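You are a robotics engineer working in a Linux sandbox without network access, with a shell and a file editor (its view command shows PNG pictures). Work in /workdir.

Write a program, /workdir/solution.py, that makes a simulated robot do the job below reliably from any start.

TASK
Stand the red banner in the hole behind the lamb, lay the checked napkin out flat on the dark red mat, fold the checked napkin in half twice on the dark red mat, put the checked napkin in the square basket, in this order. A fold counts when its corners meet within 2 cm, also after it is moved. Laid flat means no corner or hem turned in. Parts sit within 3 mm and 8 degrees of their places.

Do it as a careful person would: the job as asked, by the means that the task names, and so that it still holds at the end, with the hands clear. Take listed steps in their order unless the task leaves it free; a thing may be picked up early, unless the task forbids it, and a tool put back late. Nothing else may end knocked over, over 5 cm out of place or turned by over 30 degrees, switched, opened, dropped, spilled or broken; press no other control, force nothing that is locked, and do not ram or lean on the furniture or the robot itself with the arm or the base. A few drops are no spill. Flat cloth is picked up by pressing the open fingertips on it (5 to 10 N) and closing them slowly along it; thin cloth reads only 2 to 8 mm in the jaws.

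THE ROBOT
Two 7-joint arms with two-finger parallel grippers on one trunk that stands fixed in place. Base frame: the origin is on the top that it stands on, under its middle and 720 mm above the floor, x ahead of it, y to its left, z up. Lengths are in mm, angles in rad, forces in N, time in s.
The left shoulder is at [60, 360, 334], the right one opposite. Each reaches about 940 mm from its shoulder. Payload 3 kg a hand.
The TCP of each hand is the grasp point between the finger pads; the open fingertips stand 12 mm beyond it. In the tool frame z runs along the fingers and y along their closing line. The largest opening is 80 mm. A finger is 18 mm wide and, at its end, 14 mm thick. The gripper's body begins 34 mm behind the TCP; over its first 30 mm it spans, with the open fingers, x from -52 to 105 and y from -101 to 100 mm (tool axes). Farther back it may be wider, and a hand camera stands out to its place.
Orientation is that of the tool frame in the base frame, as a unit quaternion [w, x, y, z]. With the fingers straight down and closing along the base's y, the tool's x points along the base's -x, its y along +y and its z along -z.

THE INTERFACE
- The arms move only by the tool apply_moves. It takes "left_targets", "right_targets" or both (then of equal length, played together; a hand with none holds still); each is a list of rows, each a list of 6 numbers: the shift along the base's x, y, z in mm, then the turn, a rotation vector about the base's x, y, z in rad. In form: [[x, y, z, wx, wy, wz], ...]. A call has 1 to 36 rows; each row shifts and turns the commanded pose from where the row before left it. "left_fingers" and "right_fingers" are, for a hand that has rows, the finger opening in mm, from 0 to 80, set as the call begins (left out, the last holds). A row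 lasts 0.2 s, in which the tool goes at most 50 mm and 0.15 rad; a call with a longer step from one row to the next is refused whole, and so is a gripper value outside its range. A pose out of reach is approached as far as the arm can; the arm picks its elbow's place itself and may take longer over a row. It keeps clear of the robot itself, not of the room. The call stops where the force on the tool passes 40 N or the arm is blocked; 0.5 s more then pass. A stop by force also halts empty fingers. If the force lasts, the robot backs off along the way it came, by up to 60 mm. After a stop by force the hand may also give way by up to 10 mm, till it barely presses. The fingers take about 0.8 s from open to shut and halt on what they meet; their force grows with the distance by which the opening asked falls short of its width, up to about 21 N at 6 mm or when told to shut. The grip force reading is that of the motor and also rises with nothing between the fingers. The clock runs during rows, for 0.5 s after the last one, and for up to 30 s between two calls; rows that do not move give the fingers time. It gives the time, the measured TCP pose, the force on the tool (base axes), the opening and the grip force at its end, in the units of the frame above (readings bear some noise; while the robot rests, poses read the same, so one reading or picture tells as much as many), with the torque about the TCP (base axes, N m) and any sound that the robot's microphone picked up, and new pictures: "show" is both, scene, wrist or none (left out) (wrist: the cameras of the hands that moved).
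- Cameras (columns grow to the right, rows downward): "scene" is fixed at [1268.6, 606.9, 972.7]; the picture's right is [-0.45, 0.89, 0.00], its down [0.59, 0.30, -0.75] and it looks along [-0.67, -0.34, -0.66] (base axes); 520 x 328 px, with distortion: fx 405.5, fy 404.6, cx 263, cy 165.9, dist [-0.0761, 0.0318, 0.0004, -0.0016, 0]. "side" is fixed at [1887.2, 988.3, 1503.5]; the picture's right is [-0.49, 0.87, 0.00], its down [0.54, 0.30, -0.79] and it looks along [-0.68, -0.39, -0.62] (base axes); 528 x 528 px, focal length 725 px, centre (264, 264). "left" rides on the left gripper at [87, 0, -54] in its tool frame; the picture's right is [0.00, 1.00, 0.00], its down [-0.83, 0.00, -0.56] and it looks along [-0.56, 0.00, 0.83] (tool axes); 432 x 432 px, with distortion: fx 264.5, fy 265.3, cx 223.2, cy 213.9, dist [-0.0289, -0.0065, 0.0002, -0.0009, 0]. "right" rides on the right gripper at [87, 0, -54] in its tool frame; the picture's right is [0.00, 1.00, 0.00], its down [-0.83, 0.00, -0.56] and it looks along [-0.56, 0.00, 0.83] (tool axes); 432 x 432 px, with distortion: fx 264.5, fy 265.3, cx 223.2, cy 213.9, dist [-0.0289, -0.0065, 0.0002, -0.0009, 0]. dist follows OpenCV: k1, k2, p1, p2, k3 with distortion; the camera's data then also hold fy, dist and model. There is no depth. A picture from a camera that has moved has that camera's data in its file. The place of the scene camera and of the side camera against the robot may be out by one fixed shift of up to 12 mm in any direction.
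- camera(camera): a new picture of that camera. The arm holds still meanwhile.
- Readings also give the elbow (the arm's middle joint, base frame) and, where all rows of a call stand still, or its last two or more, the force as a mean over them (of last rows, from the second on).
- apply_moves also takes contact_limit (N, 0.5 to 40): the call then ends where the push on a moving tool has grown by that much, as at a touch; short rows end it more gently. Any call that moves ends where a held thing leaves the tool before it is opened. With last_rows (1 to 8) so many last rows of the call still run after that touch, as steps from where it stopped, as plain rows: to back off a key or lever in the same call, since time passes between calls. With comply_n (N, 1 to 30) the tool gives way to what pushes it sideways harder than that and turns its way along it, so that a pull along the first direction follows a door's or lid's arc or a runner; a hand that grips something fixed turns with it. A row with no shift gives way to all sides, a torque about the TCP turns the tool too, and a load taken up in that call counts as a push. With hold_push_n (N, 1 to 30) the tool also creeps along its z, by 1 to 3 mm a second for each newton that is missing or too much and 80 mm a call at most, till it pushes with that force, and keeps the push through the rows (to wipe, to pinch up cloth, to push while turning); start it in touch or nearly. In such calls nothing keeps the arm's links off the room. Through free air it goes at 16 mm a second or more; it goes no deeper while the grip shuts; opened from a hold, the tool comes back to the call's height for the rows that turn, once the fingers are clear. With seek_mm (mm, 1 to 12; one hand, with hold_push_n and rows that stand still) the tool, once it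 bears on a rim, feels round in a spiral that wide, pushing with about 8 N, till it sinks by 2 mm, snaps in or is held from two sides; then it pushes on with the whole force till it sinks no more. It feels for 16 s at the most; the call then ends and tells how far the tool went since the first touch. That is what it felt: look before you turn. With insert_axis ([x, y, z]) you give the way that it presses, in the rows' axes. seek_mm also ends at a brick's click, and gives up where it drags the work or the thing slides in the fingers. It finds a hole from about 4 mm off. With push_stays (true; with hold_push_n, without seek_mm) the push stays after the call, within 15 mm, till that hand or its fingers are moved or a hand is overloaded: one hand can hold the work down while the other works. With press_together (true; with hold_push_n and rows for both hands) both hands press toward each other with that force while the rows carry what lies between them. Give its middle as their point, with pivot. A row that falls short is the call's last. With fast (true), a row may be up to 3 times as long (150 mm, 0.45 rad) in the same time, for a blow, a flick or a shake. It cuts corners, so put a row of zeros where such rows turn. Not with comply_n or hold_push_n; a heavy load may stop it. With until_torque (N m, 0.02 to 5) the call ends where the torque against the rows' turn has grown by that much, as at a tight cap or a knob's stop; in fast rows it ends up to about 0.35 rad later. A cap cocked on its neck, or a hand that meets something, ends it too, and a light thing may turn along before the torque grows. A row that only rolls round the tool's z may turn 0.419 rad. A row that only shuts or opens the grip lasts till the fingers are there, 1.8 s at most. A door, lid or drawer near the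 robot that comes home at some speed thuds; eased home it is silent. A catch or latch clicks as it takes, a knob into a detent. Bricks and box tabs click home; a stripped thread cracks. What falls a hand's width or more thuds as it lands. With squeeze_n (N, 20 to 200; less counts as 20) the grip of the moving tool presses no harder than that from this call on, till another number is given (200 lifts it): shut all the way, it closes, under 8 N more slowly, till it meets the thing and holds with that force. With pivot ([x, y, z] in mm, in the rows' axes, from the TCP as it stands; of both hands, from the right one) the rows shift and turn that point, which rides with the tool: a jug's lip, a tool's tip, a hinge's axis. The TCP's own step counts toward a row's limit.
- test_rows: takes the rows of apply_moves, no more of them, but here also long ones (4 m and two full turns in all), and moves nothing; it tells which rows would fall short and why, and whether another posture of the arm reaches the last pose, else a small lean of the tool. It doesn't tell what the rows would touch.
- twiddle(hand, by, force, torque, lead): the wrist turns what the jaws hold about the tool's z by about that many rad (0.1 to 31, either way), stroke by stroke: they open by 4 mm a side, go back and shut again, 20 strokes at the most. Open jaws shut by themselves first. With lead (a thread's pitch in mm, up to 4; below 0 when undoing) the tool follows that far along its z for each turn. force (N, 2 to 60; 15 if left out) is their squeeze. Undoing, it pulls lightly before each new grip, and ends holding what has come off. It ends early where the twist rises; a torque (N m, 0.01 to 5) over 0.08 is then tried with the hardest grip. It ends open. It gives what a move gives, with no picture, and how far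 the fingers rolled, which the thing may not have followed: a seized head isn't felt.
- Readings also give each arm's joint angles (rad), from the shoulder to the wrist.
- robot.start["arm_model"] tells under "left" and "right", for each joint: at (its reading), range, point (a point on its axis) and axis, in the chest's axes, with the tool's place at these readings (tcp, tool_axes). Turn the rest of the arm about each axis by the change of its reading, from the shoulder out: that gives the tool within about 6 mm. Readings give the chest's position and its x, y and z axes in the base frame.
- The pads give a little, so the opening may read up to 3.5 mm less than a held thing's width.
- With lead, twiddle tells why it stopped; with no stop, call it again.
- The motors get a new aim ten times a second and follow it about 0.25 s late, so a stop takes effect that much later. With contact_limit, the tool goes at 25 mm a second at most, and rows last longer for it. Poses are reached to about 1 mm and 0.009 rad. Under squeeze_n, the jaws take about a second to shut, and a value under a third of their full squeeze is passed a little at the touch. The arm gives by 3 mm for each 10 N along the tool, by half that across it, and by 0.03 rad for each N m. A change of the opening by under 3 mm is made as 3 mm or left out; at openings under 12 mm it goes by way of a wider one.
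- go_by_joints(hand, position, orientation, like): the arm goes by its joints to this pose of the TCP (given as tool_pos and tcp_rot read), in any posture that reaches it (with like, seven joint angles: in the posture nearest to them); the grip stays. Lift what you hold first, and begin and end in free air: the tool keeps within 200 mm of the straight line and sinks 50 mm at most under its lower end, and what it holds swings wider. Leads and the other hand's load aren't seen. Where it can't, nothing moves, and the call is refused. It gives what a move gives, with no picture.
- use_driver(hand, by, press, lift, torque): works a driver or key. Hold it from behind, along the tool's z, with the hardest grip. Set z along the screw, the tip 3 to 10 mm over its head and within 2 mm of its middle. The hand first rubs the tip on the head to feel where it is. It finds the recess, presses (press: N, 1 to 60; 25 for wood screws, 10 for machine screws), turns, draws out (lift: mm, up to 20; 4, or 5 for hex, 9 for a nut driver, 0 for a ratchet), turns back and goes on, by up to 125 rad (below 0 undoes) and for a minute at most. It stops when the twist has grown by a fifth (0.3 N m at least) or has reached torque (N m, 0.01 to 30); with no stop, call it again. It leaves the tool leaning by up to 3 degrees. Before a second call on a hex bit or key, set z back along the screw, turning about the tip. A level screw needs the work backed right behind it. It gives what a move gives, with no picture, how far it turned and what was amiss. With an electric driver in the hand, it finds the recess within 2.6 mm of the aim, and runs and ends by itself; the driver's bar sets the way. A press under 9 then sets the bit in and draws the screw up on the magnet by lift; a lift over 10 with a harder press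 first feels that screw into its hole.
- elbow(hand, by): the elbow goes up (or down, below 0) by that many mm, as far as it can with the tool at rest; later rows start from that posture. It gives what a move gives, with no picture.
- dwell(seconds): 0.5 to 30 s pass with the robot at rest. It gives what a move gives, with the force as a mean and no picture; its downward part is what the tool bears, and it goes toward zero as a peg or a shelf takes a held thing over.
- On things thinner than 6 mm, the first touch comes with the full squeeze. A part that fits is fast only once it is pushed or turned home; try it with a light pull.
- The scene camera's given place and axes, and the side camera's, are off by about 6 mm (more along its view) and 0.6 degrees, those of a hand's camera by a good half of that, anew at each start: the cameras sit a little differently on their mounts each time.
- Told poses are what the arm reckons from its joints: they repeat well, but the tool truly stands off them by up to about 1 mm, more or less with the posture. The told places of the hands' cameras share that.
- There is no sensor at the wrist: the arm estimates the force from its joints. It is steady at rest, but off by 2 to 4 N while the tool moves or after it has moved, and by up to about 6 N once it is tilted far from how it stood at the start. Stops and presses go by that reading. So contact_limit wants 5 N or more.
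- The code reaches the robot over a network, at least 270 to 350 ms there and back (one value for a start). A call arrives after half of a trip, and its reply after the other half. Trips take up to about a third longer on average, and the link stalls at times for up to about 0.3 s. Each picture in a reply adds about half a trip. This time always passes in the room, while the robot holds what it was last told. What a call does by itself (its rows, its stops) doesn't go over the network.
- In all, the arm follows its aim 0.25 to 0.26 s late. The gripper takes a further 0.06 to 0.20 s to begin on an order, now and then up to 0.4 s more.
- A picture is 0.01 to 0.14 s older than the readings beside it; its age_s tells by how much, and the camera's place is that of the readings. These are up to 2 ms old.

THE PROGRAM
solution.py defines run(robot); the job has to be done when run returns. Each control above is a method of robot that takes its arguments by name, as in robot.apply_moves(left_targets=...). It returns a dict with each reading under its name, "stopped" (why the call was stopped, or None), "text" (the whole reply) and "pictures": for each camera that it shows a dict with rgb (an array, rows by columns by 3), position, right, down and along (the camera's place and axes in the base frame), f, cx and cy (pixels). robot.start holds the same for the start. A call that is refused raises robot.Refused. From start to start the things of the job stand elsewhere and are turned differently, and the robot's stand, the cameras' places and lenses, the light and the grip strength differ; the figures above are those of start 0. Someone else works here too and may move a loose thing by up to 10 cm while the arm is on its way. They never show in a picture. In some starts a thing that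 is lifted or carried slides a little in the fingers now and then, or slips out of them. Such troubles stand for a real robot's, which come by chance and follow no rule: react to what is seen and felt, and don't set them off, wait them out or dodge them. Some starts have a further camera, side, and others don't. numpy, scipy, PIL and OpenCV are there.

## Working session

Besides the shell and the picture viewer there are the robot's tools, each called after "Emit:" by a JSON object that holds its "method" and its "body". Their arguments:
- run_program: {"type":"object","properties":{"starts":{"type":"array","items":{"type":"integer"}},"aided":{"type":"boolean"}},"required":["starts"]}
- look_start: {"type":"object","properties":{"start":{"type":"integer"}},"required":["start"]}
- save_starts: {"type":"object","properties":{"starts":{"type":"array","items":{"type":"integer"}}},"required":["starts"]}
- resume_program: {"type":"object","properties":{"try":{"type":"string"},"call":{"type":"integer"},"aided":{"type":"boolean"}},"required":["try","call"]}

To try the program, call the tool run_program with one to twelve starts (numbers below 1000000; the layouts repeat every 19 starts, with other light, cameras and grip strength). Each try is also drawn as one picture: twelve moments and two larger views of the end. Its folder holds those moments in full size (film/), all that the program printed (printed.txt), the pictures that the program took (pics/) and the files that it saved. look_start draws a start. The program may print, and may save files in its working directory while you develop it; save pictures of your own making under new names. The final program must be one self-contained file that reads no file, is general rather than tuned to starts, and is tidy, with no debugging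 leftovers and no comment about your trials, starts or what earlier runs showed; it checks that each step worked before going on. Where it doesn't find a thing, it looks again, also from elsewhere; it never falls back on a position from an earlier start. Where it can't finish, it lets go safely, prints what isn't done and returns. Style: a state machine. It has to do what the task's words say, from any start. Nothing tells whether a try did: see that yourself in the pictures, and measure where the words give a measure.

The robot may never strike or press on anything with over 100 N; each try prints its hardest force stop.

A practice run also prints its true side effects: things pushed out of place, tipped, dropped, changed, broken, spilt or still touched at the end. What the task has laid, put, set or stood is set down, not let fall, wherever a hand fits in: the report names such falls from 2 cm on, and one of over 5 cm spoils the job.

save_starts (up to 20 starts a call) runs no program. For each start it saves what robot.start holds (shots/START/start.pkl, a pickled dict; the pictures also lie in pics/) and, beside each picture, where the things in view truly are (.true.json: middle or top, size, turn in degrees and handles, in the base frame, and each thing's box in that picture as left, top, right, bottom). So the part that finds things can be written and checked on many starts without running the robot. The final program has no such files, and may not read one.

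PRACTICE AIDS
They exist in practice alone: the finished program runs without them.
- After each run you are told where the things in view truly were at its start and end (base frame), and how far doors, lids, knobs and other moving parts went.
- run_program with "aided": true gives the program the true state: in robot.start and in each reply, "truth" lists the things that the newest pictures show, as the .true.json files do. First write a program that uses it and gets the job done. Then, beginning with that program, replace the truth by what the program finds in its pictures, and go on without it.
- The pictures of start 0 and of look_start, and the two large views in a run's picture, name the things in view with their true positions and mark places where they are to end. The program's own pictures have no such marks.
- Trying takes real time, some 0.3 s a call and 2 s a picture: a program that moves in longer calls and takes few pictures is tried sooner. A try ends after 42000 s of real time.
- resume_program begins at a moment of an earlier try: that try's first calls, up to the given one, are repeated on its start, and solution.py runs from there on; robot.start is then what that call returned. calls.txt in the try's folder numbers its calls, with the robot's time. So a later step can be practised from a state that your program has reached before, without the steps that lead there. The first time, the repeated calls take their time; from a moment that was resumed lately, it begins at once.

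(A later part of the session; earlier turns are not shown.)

View /workdir/tmp/a.png

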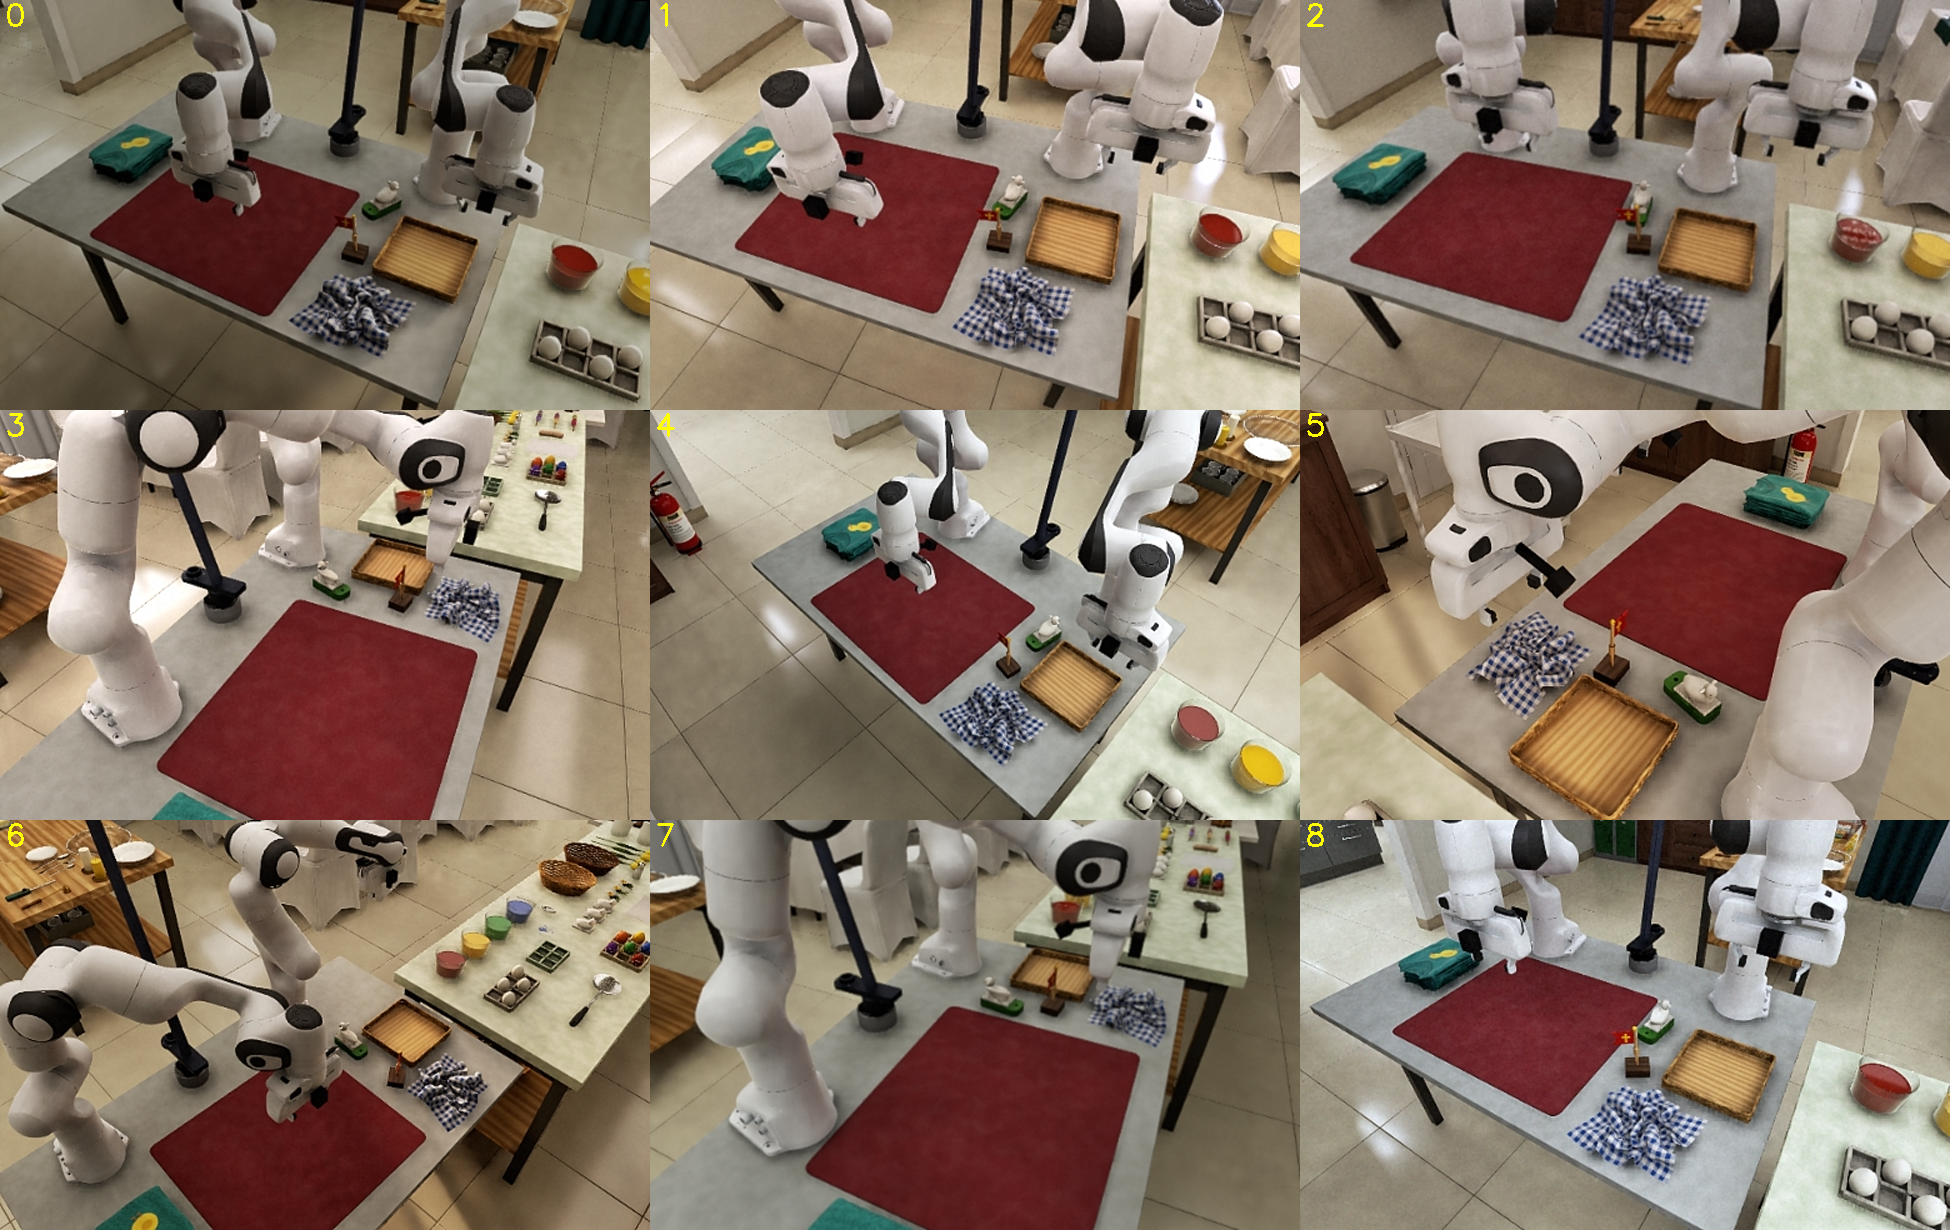

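View /workdir/tmp/b.png

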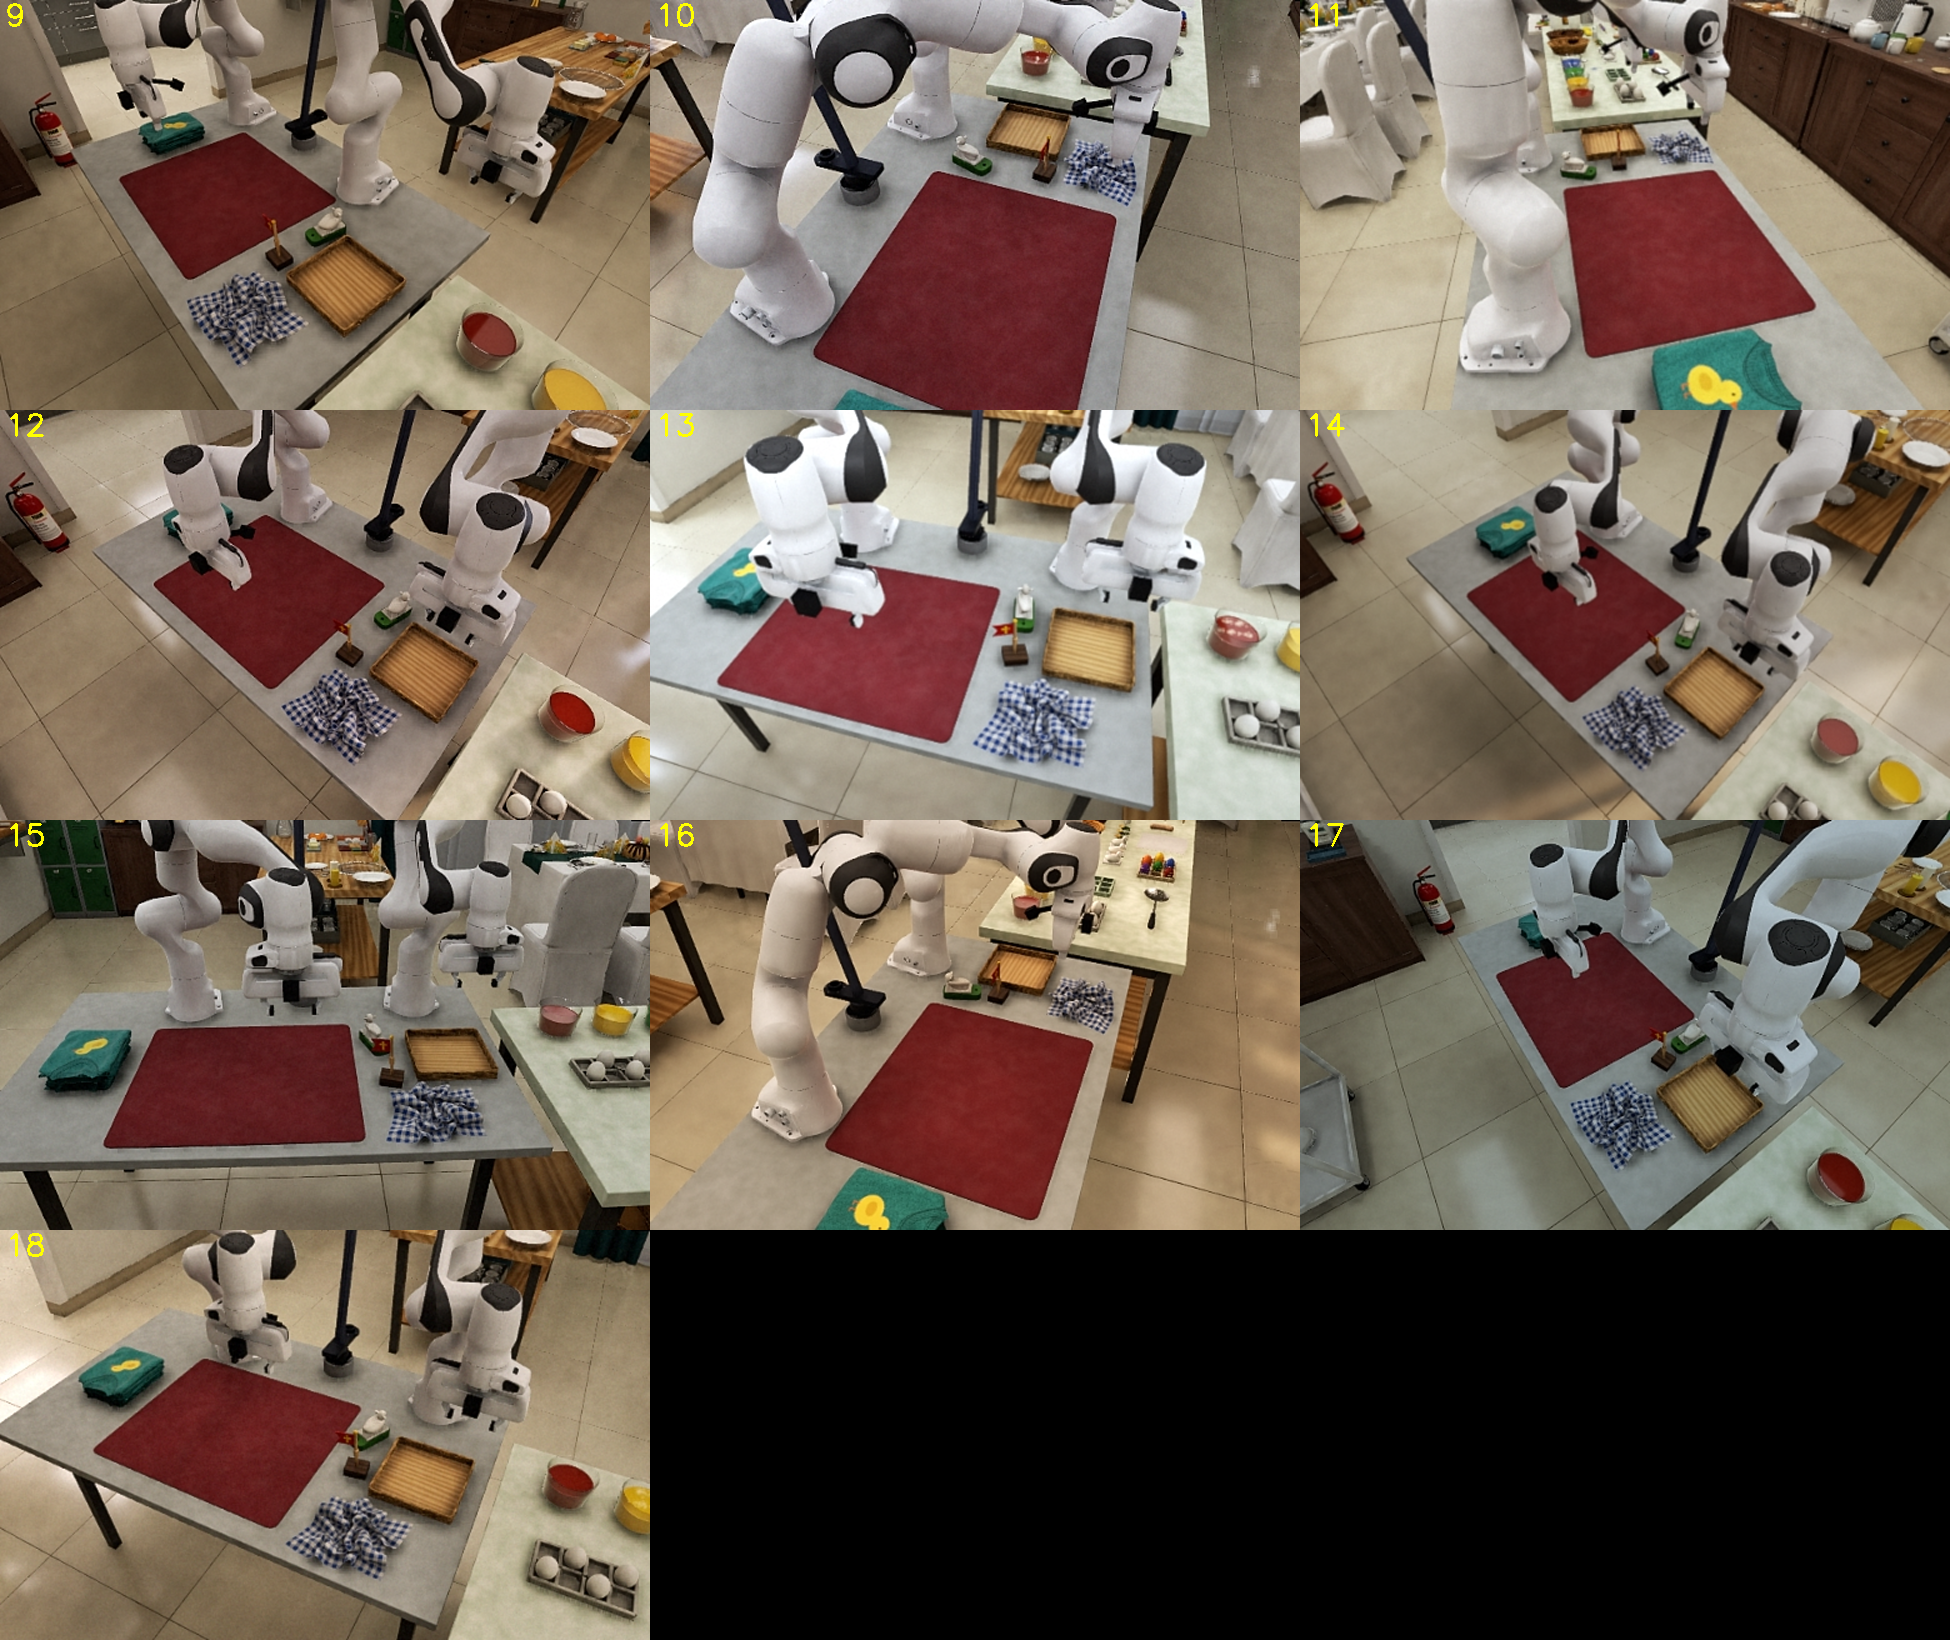

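```bash
cd /workdir; cat > dev/base.py <<'E'
import time, pickle
import numpy as np
import cv2
from scipy.spatial.transform import Rotation as Rot

DOWN = np.array([[-1.0, 0, 0], [0, 1, 0], [0, 0, -1]])
def rz(a): return Rot.from_euler('z', a, degrees=True).as_matrix()
def ry(a): return Rot.from_euler('y', a, degrees=True).as_matrix()
def rx(a): return Rot.from_euler('x', a, degrees=True).as_matrix()
def tool(yaw=0, pitch=0, roll=0):
    # pitch>0: fingers lean toward the camera's side (camera looks steeper)
    return rz(yaw) @ ry(pitch) @ rx(roll) @ DOWN
CAM_AT = np.array([87.0, 0, -54]); CAM_ALONG = np.array([-0.5624, 0, 0.8269])

class Rig:
    def __init__(s, robot):
        s.r = robot; s.last = robot.start; s.n = 0; s.log = []
    def pos(s, h): return np.array(s.last[h + '_tool_pos'], float)
    def rot(s, h):
        w, x, y, z = s.last[h + '_tcp_rot']; return Rot.from_quat([x, y, z, w]).as_matrix()
    def take(s, rep):
        if 'left_tool_pos' in rep: s.last = rep
        if rep.get('pictures'):
            s.n += 1
            pickle.dump({k: v for k, v in rep.items()}, open('rep%03d.pkl' % s.n, 'wb'))
        if rep.get('truth'): s.truth = rep['truth']
        return rep
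    def say(s, tag, hands=('left', 'right')):
        L = s.last
        print(tag, 't=%.1f' % L['t'], 'stop', L.get('stopped'), ' | '.join('%s %s F%s w%.1f g%.1f' % (h[0], L[h + '_tool_pos'], L[h + '_wrist_force'], L[h + '_gripper_width'], L[h + '_finger_force']) for h in hands))
    def path(s, paths, step=40, turn=0.13, fingers=None, show=None, **kw):
        cur = {h: (s.pos(h), s.rot(h)) for h in paths}
        rows = {h: [] for h in paths}
        for k in range(len(next(iter(paths.values())))):
            d = {}
            for h in paths:
                p, R = paths[h][k]
                p = cur[h][0] if p is None else np.array(p, float); R = cur[h][1] if R is None else R
                d[h] = np.r_[p - cur[h][0], Rot.from_matrix(R @ cur[h][1].T).as_rotvec()]
                cur[h] = (p, R)
            n = max(1, int(np.ceil(max(max(np.linalg.norm(v[:3]) / step, np.linalg.norm(v[3:]) / turn) for v in d.values()))))
            for h in paths: rows[h] += [(d[h] / n).tolist()] * n
        N = len(next(iter(rows.values())))
        for i in range(0, N, 36):
            a = {h + '_targets': rows[h][i:i + 36] for h in paths}
            if fingers is not None and i == 0:
                for h in paths: a[h + '_fingers'] = fingers[h] if isinstance(fingers, dict) else fingers
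            if show and i + 36 >= N: a['show'] = show
            rep = s.take(s.r.apply_moves(**a, **kw))
            if rep['stopped']: break
        return rep
    def go(s, h, p=None, R=None, **kw): return s.path({h: [(p, R)]}, **kw)
    def grip(s, hands, w, n=1, **kw):
        if isinstance(hands, str): hands = [hands]
        a = {}
        for h in hands: a[h + '_targets'] = [[0] * 6] * n; a[h + '_fingers'] = w
        return s.take(s.r.apply_moves(**a, **kw))
    def cam(s, c): return s.take(s.r.camera(camera=c))
    def lookat(s, h, target, dist, R, **kw):
        p = np.array(target, float) - dist * (R @ CAM_ALONG) - R @ CAM_AT
        return s.go(h, p, R, show='wrist', **kw)
def thing(truth, name):
    for t in truth:
        if t['name'] == name and 'centre' in t: return t
E
cat > dev/e1.py <<'E'
def run(robot):
    g = Rig(robot); T = robot.start['truth']
    print([m for m in dir(robot) if not m.startswith('_')])
    lamb = thing(T, 'plaster lamb'); blk = thing(T, 'banner block'); nap = thing(T, 'checked napkin')
    t0=time.time()
    r = g.lookat('left', nap['centre'], 330, tool(0, 34)); print(r['text']); print(r.keys()); g.say('nap')
    r = g.lookat('left', [350, 260, 0], 450, tool(0, 34)); g.say('over')
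    b = np.array(blk['centre']); b[2] = 70
    r = g.lookat('left', b, 260, tool(0, 0)); g.say('banner')
    r = g.go('left', [400, 500, 300], tool(0, 0)); g.say('away')
    a = np.radians(lamb['yaw']); hole = np.array(lamb['centre']) - 45 * np.array([np.cos(a), np.sin(a), 0]); hole[2] = 20
    r = g.lookat('right', hole, 240, tool(90, 34)); g.say('lamb'); print(r['text'])
    r = g.lookat('right', hole, 170, tool(60, 20)); g.say('lamb'); print(r['text'])
    r = g.go('right', [300, 100, 250], tool(90, 0))
    r = g.lookat('right', hole, 240, tool(60, -30)); g.say('lamb'); print(r['text'])
    r = g.go('right', [300, 100, 250], tool(45, 0))
    r = g.lookat('right', b, 190, tool(40, -30)); g.say('banner'); print(r['text'])
    r = g.cam('scene'); print(r.keys(), r['text'])
    print(time.time()-t0)
E
cat dev/base.py dev/e1.py > solution.py
```

```text
(no output)
```

Emit:
{"method": "run_program", "body": {"starts": [0], "aided": true}}

```text
start 0: the program ran to its end; ended at 26 s after 11 calls; force stops 0; side effects: none; picture: runs/002_start0/film.png
truly, at the start (base frame, mm): plaster lamb middle [226.0, 230.0, 40.0], turned 152.0 degrees; easter banner middle [435.0, 214.0, 73.0], turned -84.0 degrees; checked napkin middle [599.0, 322.0, 11.0], its own corners [[504.0, 440.0, 1.0], [507.0, 224.0, 1.0], [690.0, 192.0, 1.0], [683.0, 427.0, 1.0]], 48% lying open; dark red mat top [447.0, -151.0, 4.0], turned -90.0 degrees; square basket top [361.0, 413.0, 5.0], turned -90.0 degrees; square basket middle [361.0, 413.0, 15.0], turned -90.0 degrees; white egg middle [546.0, 742.0, 71.0], turned 0.0 degrees; dye bowl middle [290.0, 750.0, 80.0], turned 0.0 degrees; white egg middle [494.0, 794.0, 71.0], turned 0.0 degrees; boiled egg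 tray middle [520.0, 820.0, 50.0], turned 90.0 degrees; dark red mat middle [447.0, -151.0, 2.0], turned -90.0 degrees; banner block middle [432.0, 241.0, 12.0], turned -84.0 degrees; white egg middle [546.0, 846.0, 71.0], turned 0.0 degrees; white egg middle [494.0, 898.0, 71.0], turned 0.0 degrees; dye bowl middle [290.0, 920.0, 80.0], turned 0.0 degrees
truly, at the end (base frame, mm): plaster lamb middle [226.0, 230.0, 40.0], turned 152.0 degrees; easter banner middle [435.0, 214.0, 73.0], turned -84.0 degrees; checked napkin middle [599.0, 322.0, 11.0], its own corners [[504.0, 440.0, 1.0], [507.0, 224.0, 1.0], [690.0, 192.0, 1.0], [683.0, 427.0, 1.0]], 48% lying open; dark red mat top [447.0, -151.0, 4.0], turned -90.0 degrees; square basket top [361.0, 413.0, 5.0], turned -90.0 degrees; banner block middle [432.0, 241.0, 12.0], turned -84.0 degrees; square basket middle [361.0, 413.0, 15.0], turned -90.0 degrees; dye bowl middle [290.0, 750.0, 80.0], turned 0.0 degrees; white egg middle [546.0, 742.0, 71.0], turned 0.0 degrees; dark red mat middle [447.0, -151.0, 2.0], turned -90.0 degrees; white egg middle [494.0, 794.0, 71.0], turned 0.0 degrees; boiled egg tray middle [520.0, 820.0, 50.0], turned 90.0 degrees; white egg middle [546.0, 846.0, 71.0], turned 0.0 degrees
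, -0.038, 2.677, -0.023, 0.986, -0.37]
left_elbow: [-22.8, 333.1, 648.9]
right_tool_pos: [276.8, 226.6, 104.9]
right_tcp_rot: [-0.147, -0.493, 0.853, -0.087]
right_wrist_force: [0.1, 1.5, -1.1]
right_wrist_torque: [-0.11, 0.21, 0.19]
right_gripper_width: 80.0
right_finger_force: 0.1
right_joint angles: [0.316, 1.415, 1.398, 1.497, -1.173, 1.672, 0.731]
right_elbow: [333.9, -185.0, 369.2]
right joints allow a turn about the tool's z of: [1.396, -4.363]
chest position: [-0.2, 0.2, 333.9]
chest axes: [[1.0, -0.0001, 0.0], [0.0001, 1.0, 0.0], [0.0, 0.0, 1.0]]
lamb t=21.1 stop None l [399.9, 499.6, 299.5] F[1.8, 0.0, 0.1] w80.0 g0.0 | r [208.4, 110.8, 121.1] F[-0.1, -1.3, 1.7] w80.0 g0.0
t: 21.1
left_tool_pos: [399.9, 499.6, 299.5]
left_tcp_rot: [0.0, 0.0, 1.0, 0.001]
left_wrist_force: [1.8, 0.0, 0.1]
left_wrist_torque: [0.13, 0.27, -0.12]
left_gripper_width: 80.0
left_finger_force: 0.0
left_joint angles: [-0.351, -0.524, -0.038, 2.677, -0.024, 0.986, -0.372]
left_elbow: [-23.0, 333.0, 648.9]
right_tool_pos: [208.4, 110.8, 121.1]
right_tcp_rot: [0.22, -0.482, 0.838, 0.132]
right_wrist_force: [-0.1, -1.3, 1.7]
right_wrist_torque: [0.02, 0.03, -0.01]
right_gripper_width: 80.0
right_finger_force: 0.0
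right_joint angles: [-0.339, 1.426, 1.429, 2.562, -2.119, 1.196, 1.321]
right_elbow: [384.1, -387.0, 367.9]
right joints allow a turn about the tool's z of: [0.873, -5.411]
chest position: [-0.2, 0.2, 333.9]
chest axes: [[1.0, 0.0, 0.0], [0.0, 1.0, 0.0], [0.0, 0.0, 1.0]]
banner t=25.0 stop None l [399.9, 499.7, 299.5] F[1.9, 0.0, 0.5] w80.0 g0.0 | r [378.8, 196.8, 149.6] F[-0.4, -1.8, 0.8] w80.0 g0.0
t: 25.0
left_tool_pos: [399.9, 499.7, 299.5]
left_tcp_rot: [0.0, 0.0, 1.0, 0.001]
left_wrist_force: [1.9, 0.0, 0.5]
left_wrist_torque: [0.13, 0.29, -0.1]
left_gripper_width: 80.0
left_finger_force: 0.0
left_joint angles: [-0.351, -0.524, -0.038, 2.677, -0.024, 0.986, -0.372]
left_elbow: [-23.0, 333.0, 648.9]
right_tool_pos: [378.8, 196.8, 149.6]
right_tcp_rot: [0.243, -0.329, 0.908, 0.087]
right_wrist_force: [-0.4, -1.8, 0.8]
right_wrist_torque: [0.01, -0.05, -0.15]
right_gripper_width: 80.0
right_finger_force: 0.0
right_joint angles: [-0.169, 1.393, 1.457, 2.08, -1.984, 1.227, 1.335]
right_elbow: [381.9, -332.1, 380.9]
right joints allow a turn about the tool's z of: [0.698, -5.061]
chest position: [-0.2, 0.2, 333.9]
chest axes: [[1.0, 0.0, 0.0], [0.0, 1.0, 0.0001], [0.0, -0.0001, 1.0]]
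dict_keys(['stopped', 'text', 'taken', 'truth', 'pictures']) taken
22.70914578437805
```

```bash
cd /workdir; ls -R runs/002_start0 | head -80; head -50 runs/002_start0/printed.txt; cat runs/002_start0/calls.txt | cut -c1-200
cat > dev/mont.py <<'E'
import sys,cv2,numpy as np,os
# mont.py out cols scale files...
out,cols,sc=sys.argv[1],int(sys.argv[2]),float(sys.argv[3])
ims=[]
for f in sys.argv[4:]:
    im=cv2.imread(f); im=cv2.resize(im,None,fx=sc,fy=sc,interpolation=cv2.INTER_CUBIC if sc>1 else cv2.INTER_AREA)
    cv2.putText(im,os.path.basename(f)[:-4],(3,14),0,0.5,(0,255,255),1); ims.append(im)
H=max(i.shape[0] for i in ims);W=max(i.shape[1] for i in ims)
ims=[cv2.copyMakeBorder(i,0,H-i.shape[0],0,W-i.shape[1],0) for i in ims]
while len(ims)%cols: ims.append(ims[0]*0)
cv2.imwrite(out,np.vstack([np.hstack(ims[i:i+cols]) for i in range(0,len(ims),cols)]))
E
python3 dev/mont.py tmp/a.png 3 1.4 runs/002_start0/pics/*left.png runs/002_start0/pics/*right.png
```

```text
runs/002_start0:
calls.txt
film
film.png
pics
printed.txt
rep001.pkl
rep002.pkl
rep003.pkl
rep004.pkl
rep005.pkl
rep006.pkl
rep007.pkl
rep008.pkl
solution.py

runs/002_start0/film:
00_0s.png
01_0s.png
02_7s.png
03_7s.png
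04_15s.png
05_15s.png
06_21s.png
07_21s.png
08_26s.png
09_26s.png
10_26s.png
11_26s.png

runs/002_start0/pics:
000_left.json
000_left.png
000_right.json
000_right.png
000_scene.json
000_scene.png
000_side.json
000_side.png
001_left.json
001_left.png
002_left.json
002_left.png
003_left.json
003_left.png
006_right.json
006_right.png
008_right.json
008_right.png
010_right.json
010_right.png
013_right.json
013_right.png
014_scene.json
014_scene.png
['Refused', 'start']
t: 2.3
left_tool_pos: [639.6, 320.5, 248.3]
left_tcp_rot: [-0.291, 0.001, 0.957, 0.0]
left_wrist_force: [1.4, -3.0, 0.9]
left_wrist_torque: [0.23, 0.23, -0.1]
left_gripper_width: 80.0
left_finger_force: 0.2
left_joint angles: [-0.119, 0.579, 0.227, 1.436, -0.063, 1.728, 0.117]
left_elbow: [300.9, 370.0, 555.0]
right_tool_pos: [653.2, 16.0, 267.3]
right_tcp_rot: [0.001, 0.001, 1.0, 0.0]
right_wrist_force: [-0.3, -0.2, 0.3]
right_wrist_torque: [-0.01, -0.03, 0.08]
right_gripper_width: 80.0
right_finger_force: 0.1
right_joint angles: [0.508, 0.534, 0.073, 1.48, -0.042, 1.126, 0.59]
right_elbow: [259.9, -242.1, 564.1]
left joints allow a turn about the tool's z of: [4.363, -2.094]
chest position: [-0.2, 0.2, 333.9]
chest axes: [[1.0, -0.0001, 0.0], [0.0001, 1.0, 0.0], [0.0, 0.0, 1.0]]
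dict_keys(['stopped', 'text', 't', 'left_tool_pos', 'left_tcp_rot', 'left_wrist_force', 'left_wrist_torque', 'left_gripper_width', 'left_finger_force', 'left_joint angles', 'left_elbow', 'right_tool_pos', 'right_tcp_rot', 'right_wrist_force', 'right_wrist_torque', 'right_gripper_width', 'right_finger_force', 'right_joint angles', 'right_elbow', "left joints allow a turn about the tool's z of", 'chest position', 'chest axes', 'truth', 'pictures'])
nap t=2.3 stop None l [639.6, 320.5, 248.3] F[1.4, -3.0, 0.9] w80.0 g0.2 | r [653.2, 16.0, 267.3] F[-0.3, -0.2, 0.3] w80.0 g0.1
over t=4.8 stop None l [389.4, 261.5, 356.1] F[1.8, -2.6, 1.5] w80.0 g0.2 | r [653.4, 15.7, 267.3] F[-0.7, 0.0, 0.6] w80.0 g0.2
banner t=6.8 stop None l [373.4, 241.2, 232.1] F[3.1, -0.5, 1.1] w80.0 g0.1 | r [653.5, 15.6, 267.2] F[-0.6, -0.1, 0.8] w80.0 g0.0
away t=9.4 stop None l [399.8, 500.1, 299.4] F[2.5, -1.4, 0.6] w80.0 g0.0 | r [653.6, 15.6, 267.3] F[-0.5, 0.2, 0.8] w80.0 g0.1
lamb t=14.8 stop None l [399.9, 499.8, 299.4] F[2.1, -1.0, 0.8] w80.0 g0.0 | r [264.9, 249.8, 166.9] F[0.5, 1.5, -2.1] w80.0 g0.0
t: 14.8
left_tool_pos: [399.9, 499.8, 299.4]
left_tcp_rot: [0.0, 0.0, 1.0, 0.001]
left_wrist_force: [2.1, -1.0, 0.8]
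left_wrist_torque: [0.16, 0.27, -0.08]
left_gripper_width: 80.0
left_finger_force: 0.0
left_joint angles: [-0.351, -0.524, -0.038, 2.677, -0.024, 0.988, -0.372]
left_elbow: [-22.8, 333.1, 648.9]
right_tool_pos: [264.9, 249.8, 166.9]
right_tcp_rot: [-0.209, -0.675, 0.676, -0.208]
right_wrist_force: [0.5, 1.5, -2.1]
right_wrist_torque: [-0.09, -0.06, 0.11]
right_gripper_width: 80.0
right_finger_force: 0.0
right_joint angles: [0.702, 1.344, 1.349, 1.026, -1.18, 2.098, 0.141]
right_elbow: [245.9, -96.9, 387.1]
right joints allow a turn about the tool's z of: [0.175, -3.665]
chest position: [-0.2, 0.2, 333.9]
chest axes: [[1.0, 0.0, 0.0], [0.0, 1.0, 0.0], [0.0, 0.0, 1.0]]
lamb t=16.9 stop None l [400.1, 499.4, 299.5] F[2.3, -0.9, 0.7] w80.0 g0.1 | r [276.8, 226.6, 104.9] F[0.1, 1.5, -1.1] w80.0 g0.1
t: 16.9
left_tool_pos: [400.1, 499.4, 299.5]
1 2.3 s apply_moves
2 4.8 s apply_moves
3 6.8 s apply_moves
4 9.4 s apply_moves
5 14.8 s apply_moves
6 16.9 s apply_moves
7 18.9 s apply_moves
8 21.1 s apply_moves
9 23.1 s apply_moves
10 25.0 s apply_moves
11 25.6 s camera
```

View /workdir/tmp/a.png

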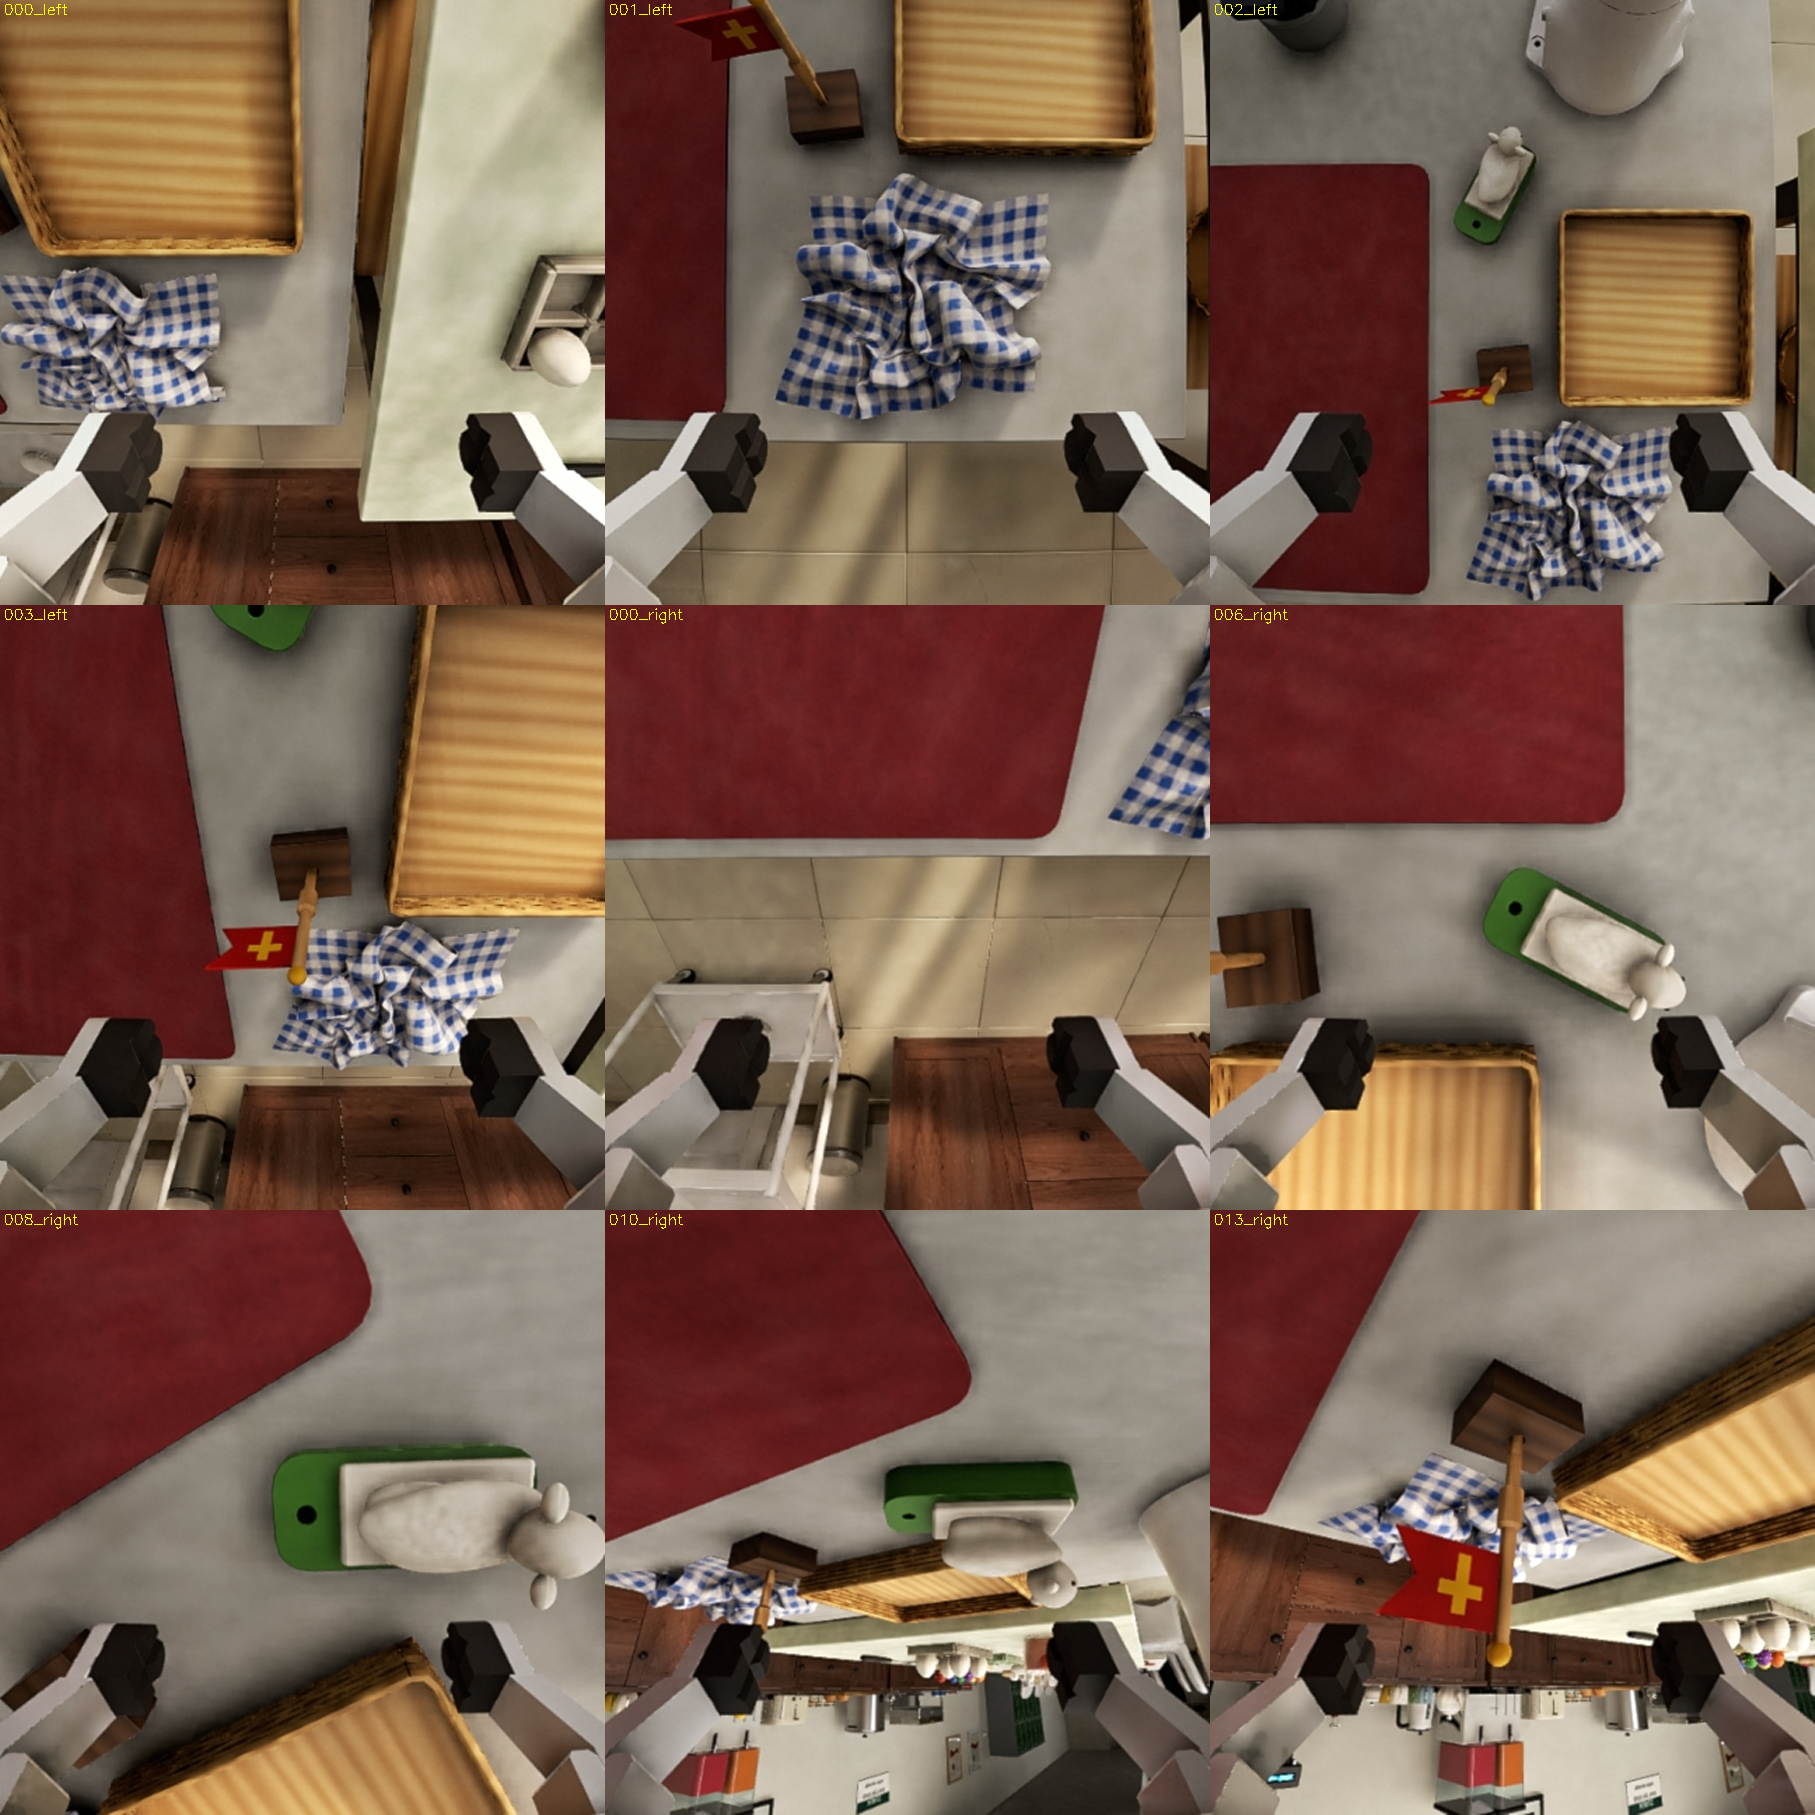

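```bash
cd /workdir; cat > dev/cam.py <<'E'
class View:
    def __init__(s, pic):
        s.rgb = np.ascontiguousarray(pic['rgb']).astype(np.uint8)
        s.o = np.array(pic['position'], float)
        s.A = np.array([pic['right'], pic['down'], pic['along']], float)
        s.K = np.array([[pic['f'], 0, pic['cx']], [0, pic.get('fy', pic['f']), pic['cy']], [0, 0, 1.0]])
        s.D = np.array(pic['dist'], float) if pic.get('dist') is not None else np.zeros(5)
    def px(s, P):
        P = np.asarray(P, float); c = (P - s.o) @ s.A.T
        z = np.maximum(c[..., 2], 1e-6); x, y = c[..., 0] / z, c[..., 1] / z
        k1, k2, p1, p2, k3 = s.D; r2 = np.minimum(x * x + y * y, 2.0); k = 1 + r2 * (k1 + r2 * (k2 + r2 * k3))
        u = x * k + 2 * p1 * x * y + p2 * (r2 + 2 * x * x); v = y * k + p1 * (r2 + 2 * y * y) + 2 * p2 * x * y
        return np.stack([u * s.K[0, 0] + s.K[0, 2], v * s.K[1, 1] + s.K[1, 2]], -1)
    def ray(s, uv):
        uv = np.asarray(uv, float)
        n = cv2.undistortPoints(uv.reshape(-1, 1, 2), s.K, s.D).reshape(-1, 2)
        d = np.c_[n, np.ones(len(n))] @ s.A
        return (d / np.linalg.norm(d, axis=1, keepdims=True)).reshape(uv.shape[:-1] + (3,))
    def on(s, uv, z):
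        d = s.ray(uv); return s.o + d * ((z - s.o[2]) / d[..., 2:3])
def tri(pairs):
    M = np.zeros((3, 3)); b = np.zeros(3)
    for v, uv in pairs:
        d = v.ray(uv); N = np.eye(3) - np.outer(d, d); M += N; b += N @ v.o
    P = np.linalg.solve(M, b)
    return P, [np.round(v.px(P) - uv, 1) for v, uv in pairs]
E
cat > dev/lib.py <<'E'
exec(open('/workdir/dev/base.py').read()); exec(open('/workdir/dev/cam.py').read())
import json,glob
np.set_printoptions(precision=1,suppress=True,linewidth=160)
def load(f):
    d=json.load(open(f[:-4]+'.json')); d['rgb']=cv2.imread(f)[...,::-1]; return View(d)
def zoom(v,x0,y0,x1,y1,k=6):
    im=cv2.resize(v.rgb[y0:y1,x0:x1,::-1],None,fx=k,fy=k,interpolation=cv2.INTER_CUBIC)
    for x in range((x0+9)//10*10,x1,10):
        cv2.line(im,(int((x-x0+.5)*k),0),(int((x-x0+.5)*k),8),(0,255,255)); cv2.putText(im,str(x),(int((x-x0+.5)*k)-12,20),0,.4,(0,255,255))
    for y in range((y0+9)//10*10,y1,10):
        cv2.line(im,(0,int((y-y0+.5)*k)),(8,int((y-y0+.5)*k)),(0,255,255)); cv2.putText(im,str(y),(10,int((y-y0+.5)*k)+4),0,.4,(0,255,255))
    return im
def hcat(ims):
    H=max(i.shape[0] for i in ims); return np.hstack([cv2.copyMakeBorder(i,0,H-i.shape[0],0,4,0) for i in ims])
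def vcat(ims):
    W=max(i.shape[1] for i in ims); return np.vstack([cv2.copyMakeBorder(i,0,4,0,W-i.shape[1],0) for i in ims])
E
cd dev; python3 -c "
from lib import *
R='../runs/002_start0/pics/'
a=load(R+'013_right.png');b=load(R+'003_left.png');c=load(R+'008_right.png')
cv2.imwrite('../tmp/a.png',hcat([zoom(a,110,100,280,340,5),zoom(b,140,150,260,290,5),zoom(c,0,270,140,432,4)]))
"
```

```text
(no output)
```

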